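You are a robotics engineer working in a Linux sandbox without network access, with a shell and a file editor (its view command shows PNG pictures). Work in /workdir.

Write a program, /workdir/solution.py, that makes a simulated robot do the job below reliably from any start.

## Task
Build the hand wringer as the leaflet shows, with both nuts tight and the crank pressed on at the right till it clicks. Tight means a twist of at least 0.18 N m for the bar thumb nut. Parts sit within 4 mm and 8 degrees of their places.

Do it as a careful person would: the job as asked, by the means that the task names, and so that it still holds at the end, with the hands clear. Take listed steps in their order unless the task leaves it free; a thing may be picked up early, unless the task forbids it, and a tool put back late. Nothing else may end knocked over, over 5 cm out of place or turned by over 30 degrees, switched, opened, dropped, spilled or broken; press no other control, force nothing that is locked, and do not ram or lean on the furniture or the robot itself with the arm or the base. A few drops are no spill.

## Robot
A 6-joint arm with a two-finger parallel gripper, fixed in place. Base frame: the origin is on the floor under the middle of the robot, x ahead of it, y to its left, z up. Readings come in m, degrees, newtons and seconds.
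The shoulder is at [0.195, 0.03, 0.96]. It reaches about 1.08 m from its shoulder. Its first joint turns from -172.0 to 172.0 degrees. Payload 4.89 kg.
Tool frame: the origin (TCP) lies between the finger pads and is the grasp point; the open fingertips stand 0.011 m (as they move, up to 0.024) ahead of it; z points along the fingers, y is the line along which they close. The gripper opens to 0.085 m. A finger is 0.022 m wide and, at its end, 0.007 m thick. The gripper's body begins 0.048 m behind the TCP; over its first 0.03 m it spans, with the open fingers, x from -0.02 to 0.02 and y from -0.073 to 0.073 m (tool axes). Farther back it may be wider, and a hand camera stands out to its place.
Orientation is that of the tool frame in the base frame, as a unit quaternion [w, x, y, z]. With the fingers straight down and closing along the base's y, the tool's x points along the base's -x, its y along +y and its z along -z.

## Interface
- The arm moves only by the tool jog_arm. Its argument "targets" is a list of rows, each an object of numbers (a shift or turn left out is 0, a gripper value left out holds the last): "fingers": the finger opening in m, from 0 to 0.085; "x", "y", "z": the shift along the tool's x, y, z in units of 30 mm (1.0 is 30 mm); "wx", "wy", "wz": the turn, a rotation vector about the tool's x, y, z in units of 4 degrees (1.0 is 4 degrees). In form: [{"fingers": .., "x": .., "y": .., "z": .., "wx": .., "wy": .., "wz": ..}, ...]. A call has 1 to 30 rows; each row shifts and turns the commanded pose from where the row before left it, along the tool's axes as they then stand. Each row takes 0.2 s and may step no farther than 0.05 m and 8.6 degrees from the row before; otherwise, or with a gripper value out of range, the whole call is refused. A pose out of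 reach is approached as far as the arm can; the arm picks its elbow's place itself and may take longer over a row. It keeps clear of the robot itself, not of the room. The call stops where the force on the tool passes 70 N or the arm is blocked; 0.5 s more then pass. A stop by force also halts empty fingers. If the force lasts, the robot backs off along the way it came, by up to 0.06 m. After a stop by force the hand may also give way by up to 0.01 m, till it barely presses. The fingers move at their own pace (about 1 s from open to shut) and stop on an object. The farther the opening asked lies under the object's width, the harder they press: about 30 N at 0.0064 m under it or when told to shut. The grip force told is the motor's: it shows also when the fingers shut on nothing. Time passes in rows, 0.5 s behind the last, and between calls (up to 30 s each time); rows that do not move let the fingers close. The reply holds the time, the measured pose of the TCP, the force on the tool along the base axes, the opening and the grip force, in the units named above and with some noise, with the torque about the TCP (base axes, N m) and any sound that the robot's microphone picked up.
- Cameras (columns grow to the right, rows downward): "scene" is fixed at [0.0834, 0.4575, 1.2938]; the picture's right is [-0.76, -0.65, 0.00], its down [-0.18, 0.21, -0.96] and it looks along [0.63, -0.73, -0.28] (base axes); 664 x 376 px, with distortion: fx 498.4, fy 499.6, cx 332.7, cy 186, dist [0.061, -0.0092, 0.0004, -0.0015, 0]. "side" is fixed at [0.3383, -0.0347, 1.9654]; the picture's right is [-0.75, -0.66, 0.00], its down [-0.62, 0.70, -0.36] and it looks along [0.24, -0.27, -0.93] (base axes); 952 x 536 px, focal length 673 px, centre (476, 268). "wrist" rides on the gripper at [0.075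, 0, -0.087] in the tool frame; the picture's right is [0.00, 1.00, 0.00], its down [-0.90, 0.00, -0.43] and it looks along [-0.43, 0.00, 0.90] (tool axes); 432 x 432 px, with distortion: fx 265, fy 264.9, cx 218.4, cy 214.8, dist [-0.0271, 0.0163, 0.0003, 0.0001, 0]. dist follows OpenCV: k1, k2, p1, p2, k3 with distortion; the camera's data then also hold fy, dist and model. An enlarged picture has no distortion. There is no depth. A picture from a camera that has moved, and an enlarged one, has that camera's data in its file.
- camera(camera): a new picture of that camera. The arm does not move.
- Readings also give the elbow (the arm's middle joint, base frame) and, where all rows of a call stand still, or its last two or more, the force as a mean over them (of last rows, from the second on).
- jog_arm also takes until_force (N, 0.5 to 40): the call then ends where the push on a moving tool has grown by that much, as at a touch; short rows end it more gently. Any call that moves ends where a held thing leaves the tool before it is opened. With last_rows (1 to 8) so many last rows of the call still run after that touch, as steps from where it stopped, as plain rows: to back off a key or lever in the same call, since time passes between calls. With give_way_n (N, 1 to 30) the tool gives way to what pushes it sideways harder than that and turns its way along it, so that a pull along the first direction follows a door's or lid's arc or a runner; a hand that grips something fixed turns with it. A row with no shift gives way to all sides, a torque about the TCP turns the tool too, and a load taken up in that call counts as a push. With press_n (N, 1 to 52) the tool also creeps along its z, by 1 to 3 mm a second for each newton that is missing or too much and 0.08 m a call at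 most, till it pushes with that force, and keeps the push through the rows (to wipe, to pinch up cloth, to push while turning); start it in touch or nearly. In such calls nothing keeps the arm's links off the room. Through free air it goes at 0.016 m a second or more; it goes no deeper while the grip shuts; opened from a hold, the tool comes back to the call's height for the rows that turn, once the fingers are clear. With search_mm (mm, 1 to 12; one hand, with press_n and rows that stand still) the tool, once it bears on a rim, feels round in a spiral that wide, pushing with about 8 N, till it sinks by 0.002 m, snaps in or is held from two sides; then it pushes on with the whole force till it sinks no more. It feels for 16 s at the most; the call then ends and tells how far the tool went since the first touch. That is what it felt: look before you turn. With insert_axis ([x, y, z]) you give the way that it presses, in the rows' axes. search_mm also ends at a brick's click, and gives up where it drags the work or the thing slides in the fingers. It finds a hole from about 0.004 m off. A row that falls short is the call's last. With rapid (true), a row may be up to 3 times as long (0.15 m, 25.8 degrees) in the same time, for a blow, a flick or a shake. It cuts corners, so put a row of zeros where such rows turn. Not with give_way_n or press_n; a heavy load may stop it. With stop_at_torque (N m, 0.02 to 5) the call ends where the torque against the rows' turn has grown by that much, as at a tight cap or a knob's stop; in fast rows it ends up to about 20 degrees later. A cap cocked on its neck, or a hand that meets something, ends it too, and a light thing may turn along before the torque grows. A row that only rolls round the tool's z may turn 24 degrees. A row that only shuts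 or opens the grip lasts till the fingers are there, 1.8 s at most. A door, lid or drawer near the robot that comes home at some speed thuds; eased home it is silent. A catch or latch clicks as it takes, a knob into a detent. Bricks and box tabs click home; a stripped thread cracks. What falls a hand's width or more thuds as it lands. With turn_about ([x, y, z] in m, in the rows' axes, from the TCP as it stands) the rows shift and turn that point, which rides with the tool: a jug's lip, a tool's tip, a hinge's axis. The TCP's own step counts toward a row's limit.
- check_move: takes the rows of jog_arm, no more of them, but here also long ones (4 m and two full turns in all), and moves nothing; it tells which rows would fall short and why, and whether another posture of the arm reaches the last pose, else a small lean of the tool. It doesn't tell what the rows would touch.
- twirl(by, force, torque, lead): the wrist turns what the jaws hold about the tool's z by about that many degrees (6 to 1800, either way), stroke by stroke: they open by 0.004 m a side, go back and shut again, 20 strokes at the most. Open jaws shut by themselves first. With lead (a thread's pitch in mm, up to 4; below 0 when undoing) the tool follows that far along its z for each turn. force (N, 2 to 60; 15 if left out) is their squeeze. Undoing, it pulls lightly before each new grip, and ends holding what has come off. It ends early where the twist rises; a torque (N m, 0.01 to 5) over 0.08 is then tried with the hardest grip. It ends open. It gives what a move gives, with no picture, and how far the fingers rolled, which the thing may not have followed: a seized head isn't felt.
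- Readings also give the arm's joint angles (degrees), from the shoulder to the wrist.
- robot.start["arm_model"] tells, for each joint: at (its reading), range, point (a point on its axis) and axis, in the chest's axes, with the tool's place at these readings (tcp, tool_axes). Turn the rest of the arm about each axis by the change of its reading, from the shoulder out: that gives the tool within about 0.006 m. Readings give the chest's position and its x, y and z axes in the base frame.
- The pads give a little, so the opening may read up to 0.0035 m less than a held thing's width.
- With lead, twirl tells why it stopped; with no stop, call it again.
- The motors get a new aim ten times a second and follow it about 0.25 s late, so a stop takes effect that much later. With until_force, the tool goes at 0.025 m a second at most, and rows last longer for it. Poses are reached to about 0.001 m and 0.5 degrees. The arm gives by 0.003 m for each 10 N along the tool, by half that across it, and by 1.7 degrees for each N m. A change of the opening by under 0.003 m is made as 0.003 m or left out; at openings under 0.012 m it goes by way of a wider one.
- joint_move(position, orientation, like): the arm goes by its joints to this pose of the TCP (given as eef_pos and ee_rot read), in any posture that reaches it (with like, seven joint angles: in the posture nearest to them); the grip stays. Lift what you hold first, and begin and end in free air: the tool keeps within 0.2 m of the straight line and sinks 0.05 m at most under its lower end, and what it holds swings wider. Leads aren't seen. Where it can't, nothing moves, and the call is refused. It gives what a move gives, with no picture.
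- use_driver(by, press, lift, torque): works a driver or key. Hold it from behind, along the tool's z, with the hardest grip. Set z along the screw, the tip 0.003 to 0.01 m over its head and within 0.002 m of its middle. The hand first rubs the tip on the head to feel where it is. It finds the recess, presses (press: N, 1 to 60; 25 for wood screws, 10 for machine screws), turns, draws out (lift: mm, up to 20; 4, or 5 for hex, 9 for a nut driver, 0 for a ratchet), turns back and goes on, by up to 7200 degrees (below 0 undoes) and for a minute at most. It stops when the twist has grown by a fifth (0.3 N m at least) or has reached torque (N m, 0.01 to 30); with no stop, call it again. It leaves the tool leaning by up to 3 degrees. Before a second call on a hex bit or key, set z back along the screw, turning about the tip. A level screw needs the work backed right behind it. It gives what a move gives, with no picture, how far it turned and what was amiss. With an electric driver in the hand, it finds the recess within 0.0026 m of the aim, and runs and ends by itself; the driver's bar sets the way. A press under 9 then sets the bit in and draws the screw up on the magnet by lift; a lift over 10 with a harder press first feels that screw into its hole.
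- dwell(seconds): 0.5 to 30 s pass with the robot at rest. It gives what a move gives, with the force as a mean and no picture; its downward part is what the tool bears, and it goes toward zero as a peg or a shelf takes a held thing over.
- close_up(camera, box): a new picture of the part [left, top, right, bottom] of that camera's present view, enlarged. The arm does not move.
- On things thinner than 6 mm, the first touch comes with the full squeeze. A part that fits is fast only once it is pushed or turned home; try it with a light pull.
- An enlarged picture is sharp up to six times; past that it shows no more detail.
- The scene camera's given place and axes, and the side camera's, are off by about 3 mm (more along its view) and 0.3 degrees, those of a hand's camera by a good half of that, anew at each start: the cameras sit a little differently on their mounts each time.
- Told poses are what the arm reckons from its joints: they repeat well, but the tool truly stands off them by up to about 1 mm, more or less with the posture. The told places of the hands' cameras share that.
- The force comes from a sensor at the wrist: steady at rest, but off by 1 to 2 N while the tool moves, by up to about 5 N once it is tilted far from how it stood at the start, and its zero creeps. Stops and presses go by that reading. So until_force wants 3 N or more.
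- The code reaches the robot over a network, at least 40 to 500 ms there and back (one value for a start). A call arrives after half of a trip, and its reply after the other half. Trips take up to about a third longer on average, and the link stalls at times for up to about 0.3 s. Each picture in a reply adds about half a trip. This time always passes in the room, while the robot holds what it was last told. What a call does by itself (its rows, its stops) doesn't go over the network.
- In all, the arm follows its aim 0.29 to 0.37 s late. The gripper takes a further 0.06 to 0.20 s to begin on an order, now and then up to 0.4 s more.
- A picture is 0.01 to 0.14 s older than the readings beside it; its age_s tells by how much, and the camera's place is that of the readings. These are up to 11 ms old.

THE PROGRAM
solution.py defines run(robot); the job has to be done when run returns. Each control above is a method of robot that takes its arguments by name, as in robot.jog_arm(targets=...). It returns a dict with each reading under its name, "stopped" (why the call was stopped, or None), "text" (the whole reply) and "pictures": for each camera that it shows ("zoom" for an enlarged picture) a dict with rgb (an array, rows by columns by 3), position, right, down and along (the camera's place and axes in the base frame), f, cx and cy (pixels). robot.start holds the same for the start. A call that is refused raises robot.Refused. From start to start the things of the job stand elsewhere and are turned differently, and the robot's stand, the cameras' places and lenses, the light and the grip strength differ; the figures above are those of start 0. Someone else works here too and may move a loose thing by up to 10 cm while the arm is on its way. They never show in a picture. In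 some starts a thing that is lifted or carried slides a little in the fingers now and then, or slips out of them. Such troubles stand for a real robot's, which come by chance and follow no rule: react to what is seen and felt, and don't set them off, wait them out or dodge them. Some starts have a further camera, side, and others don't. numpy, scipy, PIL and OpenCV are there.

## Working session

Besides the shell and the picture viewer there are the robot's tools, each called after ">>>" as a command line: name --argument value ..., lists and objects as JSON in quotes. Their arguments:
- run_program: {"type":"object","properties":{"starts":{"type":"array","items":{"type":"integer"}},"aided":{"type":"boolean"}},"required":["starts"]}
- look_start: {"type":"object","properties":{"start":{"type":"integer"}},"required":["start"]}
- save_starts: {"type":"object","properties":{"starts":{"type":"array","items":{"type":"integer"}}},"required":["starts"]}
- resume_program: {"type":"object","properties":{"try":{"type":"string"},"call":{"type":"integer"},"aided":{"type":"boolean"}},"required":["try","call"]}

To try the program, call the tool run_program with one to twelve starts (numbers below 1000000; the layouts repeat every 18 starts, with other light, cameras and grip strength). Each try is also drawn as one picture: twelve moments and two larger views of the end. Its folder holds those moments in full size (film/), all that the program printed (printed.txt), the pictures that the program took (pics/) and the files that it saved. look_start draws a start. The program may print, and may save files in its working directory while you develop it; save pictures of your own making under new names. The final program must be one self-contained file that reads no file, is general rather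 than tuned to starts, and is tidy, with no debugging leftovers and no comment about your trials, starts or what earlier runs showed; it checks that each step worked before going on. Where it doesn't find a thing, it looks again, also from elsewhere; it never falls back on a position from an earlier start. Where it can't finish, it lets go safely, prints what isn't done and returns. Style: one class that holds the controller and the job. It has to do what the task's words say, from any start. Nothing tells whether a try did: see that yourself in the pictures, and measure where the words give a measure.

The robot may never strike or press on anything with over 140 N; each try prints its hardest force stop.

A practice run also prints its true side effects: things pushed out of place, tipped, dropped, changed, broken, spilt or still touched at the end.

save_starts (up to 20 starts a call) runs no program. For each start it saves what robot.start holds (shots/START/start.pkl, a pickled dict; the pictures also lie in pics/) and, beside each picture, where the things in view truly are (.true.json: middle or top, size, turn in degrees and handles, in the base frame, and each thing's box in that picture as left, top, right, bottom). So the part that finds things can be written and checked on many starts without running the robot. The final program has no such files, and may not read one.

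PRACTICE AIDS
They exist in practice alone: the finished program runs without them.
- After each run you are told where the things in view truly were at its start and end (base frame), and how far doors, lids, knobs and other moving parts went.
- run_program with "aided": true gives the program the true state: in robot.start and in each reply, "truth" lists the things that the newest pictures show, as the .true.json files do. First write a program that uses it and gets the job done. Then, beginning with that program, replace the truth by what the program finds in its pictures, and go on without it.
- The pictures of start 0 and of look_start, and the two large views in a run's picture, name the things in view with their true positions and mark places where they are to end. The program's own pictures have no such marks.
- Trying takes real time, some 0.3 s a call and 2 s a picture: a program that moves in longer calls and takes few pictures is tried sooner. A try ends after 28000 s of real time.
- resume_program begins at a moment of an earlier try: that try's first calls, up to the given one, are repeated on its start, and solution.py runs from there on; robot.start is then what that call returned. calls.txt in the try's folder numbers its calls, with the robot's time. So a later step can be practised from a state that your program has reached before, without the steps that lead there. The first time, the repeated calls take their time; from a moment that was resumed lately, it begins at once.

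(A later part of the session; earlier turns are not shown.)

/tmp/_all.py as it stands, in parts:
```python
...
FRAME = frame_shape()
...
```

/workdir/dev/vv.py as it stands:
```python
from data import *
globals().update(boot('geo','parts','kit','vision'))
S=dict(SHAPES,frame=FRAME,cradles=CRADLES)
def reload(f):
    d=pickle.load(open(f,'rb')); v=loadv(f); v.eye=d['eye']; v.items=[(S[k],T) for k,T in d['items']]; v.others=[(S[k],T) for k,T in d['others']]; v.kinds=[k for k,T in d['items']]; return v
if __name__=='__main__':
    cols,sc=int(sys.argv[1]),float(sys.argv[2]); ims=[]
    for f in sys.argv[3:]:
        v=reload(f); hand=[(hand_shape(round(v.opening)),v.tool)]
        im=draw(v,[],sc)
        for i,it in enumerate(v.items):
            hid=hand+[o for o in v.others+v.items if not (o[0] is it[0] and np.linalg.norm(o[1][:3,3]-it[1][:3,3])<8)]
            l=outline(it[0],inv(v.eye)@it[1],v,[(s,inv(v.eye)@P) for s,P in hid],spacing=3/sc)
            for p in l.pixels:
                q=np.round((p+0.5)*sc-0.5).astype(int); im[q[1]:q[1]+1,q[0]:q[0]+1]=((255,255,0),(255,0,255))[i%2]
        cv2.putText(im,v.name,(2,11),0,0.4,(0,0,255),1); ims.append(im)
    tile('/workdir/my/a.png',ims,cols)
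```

```bash
cd /workdir
for s in 42; do awk '/===== crank/{f=1} f' runs/014_start$s/log.txt | grep -v "  survey" | sed 's/| opening.*finger_force: [0-9.]*//; s/eef_pos: //; s/; the commanded.*//' | cut -c1-230 | head -50; done
```

```text
[373] ===== crank 970.6
[379] measure crank 3 0.8 0.83 (-201.9 -197.2 12.2 / 39.7 -78.7 45.3) 0.2
[379] plan True 978.8
[381] last look 0.87 222 (-0.3 -1.2 0.3 / 0.2 0.6 0.2) grip (19.2 -51.0 -48.0 / -84.9 -35.2 35.2) 32
[384] gripped 18.1 [-0.9  1.7 -0.7]
[387] held [0.85, 0.87, 0.85, 0.87, 0.86] 193 (-0.5 -0.7 -0.2 / -0.4 0.3 1.8) 18.1
[390] put down (-0.4 -0.0 -0.5 / -0.1 0.1 -0.2) [0.  1.4 0.8]
[398] measure crank 3 0.78 0.88 (-65.3 -260.9 -0.1 / -37.3 104.6 -104.4) -0.2
[398] plan False 1017.6
[400] last look 0.87 181 (0.5 -0.5 1.0 / 0.3 0.0 -0.1) grip (0.0 -28.6 9.0 / -94.2 94.2 49.0) 38
[403] gripped 23.9 [-0.1  1.9 -1. ]
[406] held [0.85, 0.88, 0.84, 0.86, 0.75] 154 (-0.0 -1.6 1.6 / 1.3 -0.2 0.3) 23.9
[409] held [0.83] 148 (-0.0 -0.2 0.0 / -0.8 -0.1 0.0) 23.9
[409] shaft 0.0 0 (0.0 0.0 0.0 / 0.0 0.0 0.0)
[409] line up 0.82 157 (0.1 -0.2 -0.1 / 0.0 -0.0 0.0) error (0.2 -0.0 -0.4 / 0.6 0.0 0.2) lag (-0.1 0.1 -0.1 / 0.1 -0.2 0.1)
[411] held [0.83] 149 (0.1 -0.1 -0.0 / -0.1 -0.0 -0.1) 23.9
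[411] shaft 0.0 0 (0.0 0.0 0.0 / 0.0 0.0 0.0)
[411] line up 0.82 154 (0.2 -0.2 -0.1 / 0.0 -0.0 0.0) error (-0.1 0.1 0.0 / 0.0 0.1 0.3) lag (-0.1 0.1 0.1 / 0.3 -0.2 0.1)
[413] !! jog_arm [0.5508, -0.3376, 0.9702] | ft_force: [0.5, -0.8, 0.5] | moment: [0.04, 0.02, 0.03]  | heard: snap | stopped in row 17: the force on the tool changed by as much as was asked
[413] crank touch 2.1 [0.5508, -0.3376, 0.9702] | ft_force: [0.5, -0.8, 0.5] | moment: [0.04, 0.02, 0.03]  | heard: snap | stopped in row 17: the force on the tool changed by as much as was asked
[414] crank push 2.3 [0.551, -0.3378, 0.9703] | ft_force: [-0.1, -6.2, -1.1] | moment: [-0.16, -0.02, 0.05] 
[415] crank push 2.2 [0.5509, -0.3377, 0.9703] | ft_force: [0.6, -11.8, -1.7] | moment: [-0.12, -0.04, 0.06] 
[416] crank push 2.1 [0.5508, -0.3376, 0.9705] | ft_force: [0.4, -18.6, -2.7] | moment: [-0.15, 0.01, 0.05] 
[417] crank push 1.0 [0.5502, -0.3365, 0.9709] | ft_force: [1.0, -21.7, -2.9] | moment: [-0.23, 0.04, 0.09] 
[418] crank push -2.4 [0.5502, -0.3331, 0.9708] | ft_force: [0.5, -19.5, -1.6] | moment: [-0.18, 0.0, 0.05] 
[419] crank push -2.7 [0.5504, -0.3328, 0.9713] | ft_force: [-0.1, -25.0, -2.8] | moment: [-0.2, 0.02, 0.07] 
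[420] crank push -4.3 [0.5502, -0.3312, 0.9711] | ft_force: [-0.1, -28.0, -1.9] | moment: [-0.22, 0.01, 0.03] 
[421] crank push -11.3 [0.5505, -0.3242, 0.9709] | ft_force: [-0.1, -16.6, -0.6] | moment: [-0.07, -0.04, -0.04] 
[422] crank push -11.5 [0.5505, -0.324, 0.971] | ft_force: [-1.1, -21.8, -0.3] | moment: [-0.06, -0.02, -0.03] 
[423] crank push -11.7 [0.5505, -0.3238, 0.9713] | ft_force: [0.2, -26.6, -0.6] | moment: [-0.1, -0.01, -0.01] 
[424] crank push -12.4 [0.5504, -0.3231, 0.972] | ft_force: [2.1, -31.6, -1.5] | moment: [-0.12, 0.02, -0.04] 
[425] JOG FAIL 15 1 [0.5504, -0.3227, 0.9725] | ft_force: [1.5, -38.8, -3.1] | moment: [-0.21, 0.03, -0.02] 
[425] crank push -12.8 [0.5504, -0.3227, 0.9725] | ft_force: [1.5, -38.8, -3.1] | moment: [-0.21, 0.03, -0.02] 
[426] crank push -13.5 [0.5502, -0.322, 0.9723] | ft_force: [0.9, -40.7, -1.4] | moment: [-0.14, 0.03, 0.02] 
[427] crank push -16.0 [0.5499, -0.3195, 0.9723] | ft_force: [-0.1, -41.5, -0.9] | moment: [-0.15, 0.03, 0.01] 
[430] JOG FAIL 15 1 [0.5502, -0.3409, 0.9963] | ft_force: [0.4, 1.6, -1.6] | moment: [0.08, 0.04, 0.05] 
[449] measure crank 3 0.38 0.51 (44.9 -105.4 37.5 / -0.1 71.0 -0.5) 13.0
[449] plan True 1100.0
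[451] last look 0.41 212 (0.5 -0.4 -0.7 / -0.1 -0.1 -0.0) grip (-10.1 -46.1 -48.0 / 41.8 100.8 100.8) 32
[457] measure crank 3 0.43 0.33 (35.4 -98.5 44.0 / 2.3 75.8 20.0) 13.7
[476] measure crank 3 0.45 0.36 (40.8 -101.3 40.5 / 0.7 71.9 8.3) 12.9
[488] frame search crank 6 [(0.12, '(-0.0 -116.2 59.6 / -37.7 104.0 -104.3)'), (0.25, '(-1.1 -91.4 60.7 / -15.1 -0.1 -0.1)'), (0.02, '(-17.1 -110.4 81.6 / -64.5 -76.5 76.6)')]
[495] measure crank 3 0.88 0.86 (-0.4 -105.0 69.3 / -0.4 -0.2 -0.4) 12.6
[495] plan False 1206.0
[497] last look 0.85 186 (-0.3 -1.6 1.0 / 0.2 -0.0 0.1) grip (0.0 -25.4 8.4 / -104.1 104.1 37.9) 38
[500] gripped 23.9 [ 0.7  1.6 -0.3]
[521] measure crank 3 0.33 0.37 (38.0 -99.3 42.7 / 1.9 74.3 16.3) 13.1
[533] frame search crank 6 [(0.12, '(-0.0 -116.2 59.6 / -37.7 104.0 -104.3)'), (0.24, '(-1.1 -91.4 60.7 / -15.1 -0.1 -0.1)'), (0.02, '(-17.1 -110.4 81.6 / -64.5 -76.5 76.6)')]
[540] measure crank 3 0.89 0.86 (-0.2 -104.7 69.4 / -0.5 -0.4 -0.4) 12.7
[540] plan False 1321.3
```

```bash
cd /workdir; for s in 45 46; do echo == $s; awk '/===== crank/{f=1} f' runs/014_start$s/log.txt | grep -E "crank (touch|push)|line up|inspect|shaft|heard" | grep -v '!!' | sed 's/| moment.*finger_force: [0-9.]*//; s/eef_pos: [^|]*|//; s/; the commanded.*//' | cut -c1-190 | head -14; done; echo == 43;  awk '/===== right pressure/{f=1} f' runs/014_start43/log.txt | cut -c1-200 | head -8
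```

```text
== 45
[404] shaft 0.0 0 (0.0 0.0 0.0 / 0.0 0.0 0.0)
[404] line up 0.78 154 (0.2 0.3 0.4 / -0.0 -0.0 0.0) error (2.1 0.8 -1.4 / -0.8 0.0 0.0) lag (-0.9 1.9 0.4 / -0.0 -0.2 -0.0)
[406] shaft 0.0 0 (0.0 0.0 0.0 / 0.0 0.0 0.0)
[406] line up 0.83 155 (0.2 0.5 0.3 / -0.0 -0.0 0.0) error (0.2 0.1 0.0 / -0.5 0.0 0.0) lag (-0.4 1.4 0.2 / 0.0 -0.4 -0.0)
[408] crank touch 2.2  ft_force: [-2.4, -4.0, 1.8]  | heard: snap | stopped in row 17: the force on the tool changed by as much as was asked
[409] crank push 2.1  ft_force: [-2.9, -11.0, 1.1] 
[410] crank push 2.1  ft_force: [-2.1, -15.8, 1.7] 
[411] crank push 1.9  ft_force: [-2.6, -20.7, 0.8] 
[412] crank push -0.0  ft_force: [-2.0, -24.0, -1.0] 
[413] crank push -1.3  ft_force: [-2.3, -25.9, -0.8] 
[414] crank push -4.2  ft_force: [-3.1, -23.7, 1.6] 
[415] crank push -4.7  ft_force: [-2.3, -29.3, -0.1] 
[416] crank push -12.2  ft_force: [-3.1, -17.9, 0.9] 
[417] crank push -12.3  ft_force: [-2.2, -22.9, 0.3] 
== 46
[469] shaft 0.35 50 (0.3 -0.2 -0.0 / 0.0 -0.0 -0.0)
[469] line up 0.71 174 (0.3 0.1 -0.1 / 0.0 -0.0 0.0) error (0.9 0.6 2.3 / 0.0 -0.3 0.0) lag (-1.1 -0.2 -0.0 / 0.4 0.2 0.2)
[471] shaft 0.35 50 (0.3 -0.2 -0.0 / 0.0 -0.0 -0.0)
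[471] line up 0.74 178 (0.0 0.1 -0.1 / 0.0 -0.0 0.0) error (-0.2 0.3 -0.5 / -0.3 0.1 0.1) lag (-0.8 -0.2 -0.4 / 0.2 0.4 0.1)
[473] shaft 0.36 50 (0.2 -0.3 -0.0 / 0.0 -0.0 -0.0)
[473] line up 0.74 174 (0.3 0.1 -0.2 / 0.0 -0.0 0.0) error (0.2 0.6 -0.2 / -0.0 0.2 0.1) lag (-1.3 -0.3 -0.7 / 0.0 0.2 0.1)
[475] crank touch 1.4  ft_force: [0.5, -0.2, -0.4]  | heard: snap | stopped in row 17: the force on the tool changed by as much as was asked
[476] crank push 1.5  ft_force: [0.6, -5.8, -1.5] 
[477] crank push 1.3  ft_force: [1.0, -13.4, -2.6] 
[478] crank push 0.7  ft_force: [0.9, -17.4, -4.1] 
[479] crank push -0.6  ft_force: [0.7, -20.6, -3.0] 
[480] crank push -3.7  ft_force: [0.4, -19.8, -1.8] 
[481] crank push -4.2  ft_force: [-0.2, -24.6, -2.1] 
[482] crank push -5.9  ft_force: [1.2, -27.3, -2.5] 
== 43
[226] ===== right pressure block 363.3
[232] measure pressure block 3 0.73 0.95 (31.6 160.0 0.3 / -0.1 -0.0 175.8) 0.3
[232] plan False 371.5
[232] NO ROUTE (-89.8 33.5 171.1 / 12.6 164.5 -1.8) (53.5 158.4 77.9 / -6.0 -165.0 -0.8) [15.0, np.float64(6.0)]
[238] measure pressure block 3 0.7 0.95 (31.7 160.0 0.3 / -0.1 0.0 175.8) 0.3
[238] plan False 382.8
[238] NO ROUTE (-89.8 33.5 171.1 / 12.6 164.5 -1.8) (53.5 158.4 77.8 / -6.0 -164.9 -0.8) [15.0, np.float64(6.1)]
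[244] measure pressure block 3 0.73 0.95 (31.7 159.9 0.3 / -0.1 -0.0 175.8) 0.3
```

```bash
cd /workdir; for s in 42 43 45 46; do echo == $s; awk '/===== crank/{exit} 1' runs/014_start$s/log.txt | grep -E "lower|inspect|nut |NO ROUTE|JOG|!! jog|lost|blocked|shaft|level|frame search" | grep -v '!! twirl' | sed 's/| moment.*finger_force: [0-9.]*//; s/eef_pos: [^|]*|//; s/; the commanded.*//; s/ \[.*\] True//; s/ \[.*\] False//' | cut -c1-110 | awk '{printf "%s; ", $0} END {print ""}' | cut -c1-3000; done
```

```text
== 42
[26]   survey thumb nut 0.68 (-78.4 -275.0 10.8 / -0.1 -0.1 -0.1); [26]   survey thumb nut 0.64 (78.8 -350.2 10.0 / 127.1 0.0 127.3); [51] level -0.4 -2.4; [54] lower drip pan (0, 0) drop 0 short 1.7; [62] inspect drip pan 3 0.65 -0.0 814 (-0.9 0.6 0.0 / 0.0 0.2 0.1); [86] lower left bearing block (0, 0) drop 0 short 0.5; [94] inspect left bearing block 3 0.87 0.79 491 (0.5 0.4 -0.0 / 0.1 -0.3 0.0); [115] lower right bearing block (0, 0) drop 0 short 105.9; [119] lower right bearing block (0, 0.7) drop 0 short 106.1; [125] lower right bearing block (0, -0.7) drop 0 short 1.0; [133] inspect right bearing block 3 0.92 0.79 480 (-0.1 -0.0 0.5 / -0.0 -0.3 0.4); [139] shaft [np.float64(-0.98), np.float64(0.01)]; [159] lower drive roller (0, 0) drop 0 short 3.4; [167] inspect drive roller 3 0.83 0.69 381 (-0.1 0.4 -0.3 / 0.2 0.0 0.2); [167] shaft 0.56 -0.5; [190] lower pressure roller (0, 0) drop 0 short -0.0; [198] inspect pressure roller 3 0.91 0.81 442 (-0.2 -0.5 -0.5 / -0.0 0.0 0.3); [221] lower left pressure block (0, 0) drop 0 short 0.0; [229] inspect left pressure block 3 0.89 0.57 486 (-0.5 0.2 -0.3 / -0.2 -0.5 -0.2); [256] lower right pressure block (0, 0) drop 0 short 0.5; [264] inspect right pressure block 3 0.87 0.53 490 (-0.4 -0.3 -0.0 / -0.2 -1.2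 0.2); [285] lower top bar (0, 0) drop 0 short 22.3; [291] lower top bar (0, 0.7) drop 0 short 1.2; [299] inspect top bar 3 0.73 0.3 746 (0.0 0.8 0.6 / -0.1 -0.2 0.4); [299] ===== left thumb nut 533.4; [305] measure thumb nut 3 0.79 0.66 (-77.4 -275.1 7.8 / -0.1 0.2 -2.1) 0.9; [322] nut touch 14.2 [-0.6  0.4 -0.1]; [324] nut 0.55 (-0.3 -0.1 5.4 / 0.2 -0.2 0.0); [327] nut 0.66 (0.1 0.5 3.3 / -0.3 0.0 -0.0); [330] nut 0.67 (0.1 0.4 1.7 / -0.3 0.1 -0.0); [337] inspect left thumb nut 3 0.57 0.68 430 (-0.3 0.1 0.5 / -0.2 -0.4 -0.0); [337] ===== right thumb nut 755.1; [343] measure thumb nut 3 0.76 0.64 (80.8 -350.2 7.9 / 0.4 -0.2 -2.1) 1.1; [358] nut touch 9.1 [-0.3  0.9  0. ]; [360] nut 0.61 (0.2 -0.2 5.7 / 0.1 0.2 0.0); [363] nut 0.59 (0.2 -0.4 3.1 / 0.1 0.2 -0.0); [366] nut 0.63 (-0.6 0.0 1.7 / -0.1 -0.3 0.0); [373] inspect right thumb nut 3 0.56 0.62 429 (-0.5 0.2 0.7 / -0.2 -0.1 0.0); 
== 43
[26]   survey thumb nut 0.7 (-65.7 -262.1 10.8 / -0.1 -0.0 0.1); [26]   survey thumb nut 0.64 (71.1 -330.9 10.0 / -127.2 -0.3 -127.3); [51] level 0.8 0.2; [54] lower drip pan (0, 0) drop 0 short 1.5; [62] inspect drip pan 3 0.67 -0.0 820 (-0.2 -0.2 0.2 / 0.0 0.1 0.4); [87] lower left bearing block (0, 0) drop 4 short -0.9; [95] inspect left bearing block 3 0.93 0.72 479 (-0.3 0.1 0.7 / -0.0 -0.3 0.7); [118] lower right bearing block (0, 0) drop 0 short 1.6; [126] inspect right bearing block 3 0.93 0.79 480 (0.1 0.1 1.0 / 0.0 -0.2 -0.1); [132] shaft [np.float64(-0.95), np.float64(0.11)]; [149] lower drive roller (0, 0) drop 0 short 1.8; [157] inspect drive roller 3 0.87 0.66 384 (0.2 0.2 0.3 / 0.2 0.1 0.1); [157] shaft 0.74 -0.52; [183] lower pressure roller (0, 0) drop 0 short 0.8; [191] inspect pressure roller 3 0.92 0.81 447 (-0.6 0.1 -0.1 / 0.0 -0.0 -0.2); [197] NO ROUTE (-89.2 32.9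 169.6 / 12.4 164.7 -1.6) (53.5 158.4 77.9 / -6.1 -165.0 -0.8) [15.0, np.float64(6.0; [218] lower left pressure block (0, 0) drop 0 short 0.0; [226] inspect left pressure block 3 0.9 0.56 472 (-0.1 0.1 -0.1 / -0.1 -1.3 -0.1); [232] NO ROUTE (-89.8 33.5 171.1 / 12.6 164.5 -1.8) (53.5 158.4 77.9 / -6.0 -165.0 -0.8) [15.0, np.float64(6.0; [238] NO ROUTE (-89.8 33.5 171.1 / 12.6 164.5 -1.8) (53.5 158.4 77.8 / -6.0 -164.9 -0.8) [15.0, np.float64(6.1; [244] NO ROUTE (-89.8 33.5 171.0 / 12.6 164.5 -1.8) (53.0 158.3 75.9 / -6.0 -165.0 -0.8) [15.0, np.float64(5.7; [250] NO ROUTE (-89.8 33.4 171.0 / 12.6 164.5 -1.8) (53.1 158.4 76.0 / -6.0 -165.0 -0.8) [15.0, np.float64(5.8; [256] NO ROUTE (-89.7 33.5 171.1 / 12.6 164.5 -1.8) (53.3 158.3 78.0 / -6.1 -165.0 -0.8) [15.0, np.float64(5.8; [262] NO ROUTE (-90.0 33.4 171.2 / 12.7 164.5 -1.8) (53.5 158.4 78.1 / -6.0 -165.0 -0.8) [15.0, np.float64(6.1; [268] NO ROUTE (-89.7 33.5 171.2 / 12.6 164.5 -1.8) (53.5 158.3 78.0 / -6.0 -165.0 -0.8) [15.0, np.float64(6.0; [274] NO ROUTE (-89.8 33.5 171.2 / 12.6 164.5 -1.8) (53.4 158.3 77.9 / -6.0 -165.0 -0.8) [15.0, np.float64(6.0; [280] NO ROUTE (-89.8 33.4 171.1 / 12.6 164.5 -1.8) (53.5 158.3 77.9 / -6.0 -165.0 -0.8) [15.0, np.float64(6.1; [286] NO ROUTE (-89.8 33.4 171.1 / 12.6 164.5 -1.8) (53.4 158.4 77.9 / -6.0 -165.0 -0.8) [15.0, np.float64(6.0; [292] NO ROUTE (-89.8 33.5 171.1 / 12.6 164.5 -1.8) (53.3 158.3 78.0 / -6.0 -165.0 -0.8) [15.0, np.float64(5.9; [298] NO ROUTE (-90.0 33.4 171.2 / 12.6 164.5 -1.8) (53.5 158.5 77.9 / -6.1 -165.0 -0.8) [15.0, np.float64(6.0; [304] NO ROUTE (-89.8 33.5 171.1 / 12.6 164.5 -1.8) (53.0 158.5 75.8 / -6.0 -165.0 -0.8) [15.0, np.float64(5.9; [310] NO ROUTE (-89.8 33.5 170.9 / 12.6 164.5 -1.8) (53.5 158.3 77.7 / -6.1 -165.0 -0.8) [15.0, np.float64(6.0; 
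== 45
[26]   survey thumb nut 0.63 (-17.7 -304.4 10.8 / -0.1 -0.2 0.0); [26]   survey thumb nut 0.54 (77.3 -303.4 13.0 / 127.1 0.2 127.4); [51] level 0.5 1.1; [54] lower drip pan (0, 0) drop 0 short 1.1; [62] inspect drip pan 3 0.63 -0.0 807 (-0.6 -0.9 0.2 / -0.3 0.5 -0.1); [83] lower left bearing block (0, 0) drop 24 short -0.2; [91] inspect left bearing block 3 0.9 0.8 476 (0.3 0.3 0.6 / -0.1 -0.3 -0.1); [114] lower right bearing block (0, 0) drop 0 short 1.4; [122] inspect right bearing block 3 0.89 0.8 502 (0.4 -0.1 0.7 / -0.0 -0.3 -0.1); [129] shaft [np.float64(-0.98), np.float64(0.16)]; [146] lower drive roller (0, 0) drop 0 short 2.2; [154] inspect drive roller 3 0.79 0.71 392 (-0.3 0.4 0.1 / -0.1 0.0 -0.2); [154] shaft 0.45 -0.44; [180] lower pressure roller (0, 0) drop 0 short 1.7; [188] inspect pressure roller 3 0.88 0.78 434 (-0.3 -0.1 -0.4 / 0.0 0.1 -0.0); [213] lower left pressure block (0, 0) drop 0 short 0.2; [221] inspect left pressure block 3 0.85 0.58 483 (-0.6 0.0 0.1 / -0.2 -0.2 -0.2); [246] lower right pressure block (0, 0) drop 0 short 5.8; [254] inspect right pressure block 3 0.79 0.51 486 (0.1 0.3 0.1 / -0.0 -1.8 -0.1); [283] lower top bar (0, 0) drop 0 short 1.5; [291] inspect top bar 3 0.71 0.41 885 (-0.5 0.3 0.5 / -0.1 -0.1 0.0); [291] ===== left thumb nut 586.5; [297] measure thumb nut 3 0.78 0.63 (-17.7 -304.4 8.5 / 0.6 0.4 22.8) 1.6; [314] nut touch 12.7 [-2.2 -1.3  0. ]; [316] nut 0.6 (0.2 -0.2 5.5 / 0.1 0.1 0.0); [319] nut 0.65 (0.3 -0.4 3.6 / 0.1 0.2 -0.0); [322] nut 0.63 (0.2 0.3 1.7 / -0.2 0.2 -0.0); [329] inspect left thumb nut 3 0.58 0.6 428 (-0.4 0.4 0.8 / 0.2 -0.2 0.0); [329] ===== right thumb nut 813.1; [335] measure thumb nut 3 0.75 0.62 (81.4 -304.8 8.6 / 0.8 0.3 2.8) 1.7; [352] nut touch 8.0 [-1.2 -1.2  0.9]; [354] nut 0.61 (-0.3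 0.1 5.9 / -0.2 -0.1 -0.0); [357] nut 0.61 (0.4 -0.0 2.5 / -0.2 0.2 0.0); [360] nut 0.62 (-0.0 0.4 1.9 / -0.3 0.1 0.0); [367] inspect right thumb nut 3 0.57 0.62 429 (-0.1 0.3 0.9 / -0.3 -0.0 -0.0); 
== 46
[26]   survey thumb nut 0.66 (-31.7 -263.6 10.8 / -180.0 0.0 -0.1); [26]   survey thumb nut 0.61 (63.0 -406.4 10.0 / -46.7 -81.0 -46.8); [74] level 0.0 -1.8; [77] lower drip pan (0, 0) drop 0 short 0.4; [85] inspect drip pan 3 0.6 -0.0 690 (-0.3 -0.3 -1.2 / -0.0 0.4 0.1); [112] lower left bearing block (0, 0) drop 0 short 0.8; [120] inspect left bearing block 3 0.89 0.79 505 (-0.3 -0.1 0.6 / -0.0 -0.4 -0.1); [149] lower right bearing block (0, 0) drop 0 short 1.7; [157] inspect right bearing block 3 0.9 0.79 480 (-0.0 0.2 0.6 / -0.1 -0.3 -0.1); [163] shaft [np.float64(-0.98), np.float64(0.45)]; [183] lower drive roller (0, 0) drop 0 short 3.4; [191] inspect drive roller 3 0.84 0.7 385 (-0.3 0.2 -0.1 / -0.5 0.0 -0.1); [191] shaft 0.7 -0.4; [217] lower pressure roller (0, 0) drop 0 short 0.4; [225] inspect pressure roller 3 0.89 0.79 452 (-0.3 0.0 -0.4 / -0.2 -0.0 -0.2); [246] lower left pressure block (0, 0) drop 0 short -0.2; [254] inspect left pressure block 3 0.8 0.59 493 (-0.7 0.2 -0.1 / -0.1 0.0 0.3); [281] lower right pressure block (0, 0) drop 0 short 0.4; [289] inspect right pressure block 3 0.91 0.56 433 (-0.4 0.2 -0.0 / 0.1 -0.5 0.2); [321] lower top bar (0, 0) drop 0 short 2.3; [329] inspect top bar 3 0.71 0.42 880 (0.2 -0.1 0.8 / -0.1 -0.1 -0.0); [329] ===== left thumb nut 495.7; [335] measure thumb nut 3 0.76 0.61 (-31.9 -262.7 7.3 / 1.0 1.1 9.1) 0.3; [354] nut touch 14.0 [-0.5  0.6  0.8]; [356] nut 0.61 (0.4 -0.2 6.4 / 0.1 0.1 -0.0); [359] nut 0.64 (0.4 -0.2 3.8 / 0.1 0.2 -0.0); [362] nut 0.62 (0.2 0.4 1.5 / -0.2 0.2 -0.0); [369] inspect left thumb nut 3 0.56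 0.58 430 (-0.3 0.3 0.8 / 0.1 -0.2 -0.0); [369] ===== right thumb nut 711.8; [375] measure thumb nut 3 0.77 0.68 (61.5 -404.1 8.2 / 1.0 1.2 -15.4) 1.3; [383] measure thumb nut 3 -0.41 0.0 (85.6 -428.0 32.5 / -104.1 -37.5 -104.6) 19.4; [395]   survey thumb nut 0.69 (-5.3 -341.2 10.0 / 116.3 -20.6 116.5); [401] measure thumb nut 3 0.74 0.62 (-4.0 -341.5 8.7 / 0.1 0.6 -2.1) 1.8; [418] nut touch 8.4 [-0.9  0.6  0.6]; [420] nut 0.61 (-0.4 0.0 5.6 / -0.0 -0.2 0.0); [423] nut 0.64 (0.3 0.1 2.8 / -0.1 0.1 0.0); [426] nut 0.61 (-0.0 0.5 1.9 / -0.3 -0.2 -0.0); [433] inspect right thumb nut 3 0.55 0.7 493 (0.0 0.2 0.5 / -0.1 0.0 -0.0); 
```

```bash
cd /workdir
sed -n '/===== drip/,/level/p' runs/014_start46/log.txt | grep -v survey | cut -c1-170; grep -h "survey drive\|measure drive" runs/014_start4*/log.txt | cut -c1-120 | head -12; sed -n '/===== right thumb/,/nut touch/p' runs/014_start46/log.txt | grep -v survey | cut -c1-150 | head -6
```

```text
[26] ===== drip pan 30.3
[32] measure drip pan 3 0.74 0.71 (-191.0 -29.1 -1.5 / 0.6 0.6 176.5) -2.3
[32] plan False 46.6
[34] last look 0.67 445 (0.5 -0.2 0.2 / -0.3 -0.4 0.3) grip (0.0 23.0 18.9 / 127.3 -127.3 0.0) 85
[37] gripped 79.9 [-2.1  2.5  7.2]
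[41] held [0.66, 0.61, 0.36, 0.37, 0.32] 717 (-0.2 2.7 -0.3 / -0.5 0.2 0.2) 79.9
[41] no seating
[41] no seating
[44] put down (-0.7 0.1 -0.4 / -0.0 -0.2 -0.1) [-1.1  0.4 -2. ]
[52] measure drip pan 3 0.78 0.71 (-191.2 -27.8 -0.5 / 0.1 0.5 -3.2) -0.9
[52] plan False 75.6
[54] last look 0.67 470 (-0.4 0.4 0.2 / 0.0 0.3 0.0) grip (0.0 -23.0 18.9 / 127.3 127.3 0.0) 85
[57] gripped 79.9 [-0.9  1.   1.4]
[61] held [0.65, 0.48, 0.63, 0.31, 0.67] 732 (0.5 1.0 -0.1 / -0.4 -0.4 -0.3) 79.9
[65] held [0.77] 716 (-0.3 -3.5 0.1 / 0.7 0.2 0.0) 79.9
[65] line up 0.0 0 (0.0 0.0 0.0 / 0.0 0.0 0.0) error (0.5 3.1 -0.2 / -0.8 -0.3 0.1) lag (0.4 -0.2 -0.0 / 0.2 0.1 0.1)
[68] held [0.78] 713 (-0.0 -0.2 -0.0 / 0.1 0.0 -0.0) 79.9
[68] line up 0.0 0 (0.0 0.0 0.0 / 0.0 0.0 0.0) error (-0.2 0.5 -0.1 / -0.2 -0.0 -0.2) lag (-0.1 0.1 -0.1 / 0.1 0.2 -0.2)
[74] level 0.0 -1.8
[26]   survey drive roller 0.54 (-84.4 320.9 23.0 / -0.0 -0.2 -90.1)
[139] measure drive roller 3 0.61 0.66 (-71.8 319.8 21.6 / 15.3 -15.5 89.1) 2.4
[26]   survey drive roller 0.56 (-85.0 320.8 23.0 / -0.1 -0.1 -89.9)
[132] measure drive roller 3 0.62 0.7 (-72.7 319.9 23.2 / -6.2 6.3 89.8) 4.1
[26]   survey drive roller 0.54 (-84.6 320.8 23.0 / 0.0 -0.2 -90.0)
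[129] measure drive roller 3 0.64 0.65 (-72.3 320.0 22.9 / -8.6 8.1 89.8) 3.5
[26]   survey drive roller 0.53 (-85.2 320.5 23.0 / 0.1 -0.1 -90.0)
[163] measure drive roller 3 0.61 0.66 (-72.1 320.1 23.0 / 2.4 -2.5 90.0) 3.9
[369] ===== right thumb nut 711.8
[375] measure thumb nut 3 0.77 0.68 (61.5 -404.1 8.2 / 1.0 1.2 -15.4) 1.3
[375] plan True 719.4
[377] last look 0.05 152 (0.0 0.0 -0.1 / -0.0 0.0 -0.0) grip (5.2 0.0 21.1 / 173.9 0.0 -46.6) 40
[383] measure thumb nut 3 -0.41 0.0 (85.6 -428.0 32.5 / -104.1 -37.5 -104.6) 19.4
[401] measure thumb nut 3 0.74 0.62 (-4.0 -341.5 8.7 / 0.1 0.6 -2.1) 1.8
```

```bash
cd /workdir/dev; python vv.py 3 1 ../runs/014_start42/v*measure_drive*.pkl ../runs/014_start46/v469*.pkl ../runs/014_start42/v409*.pkl ../runs/014_start45/v404*.pkl
```

```text
(no output)
```

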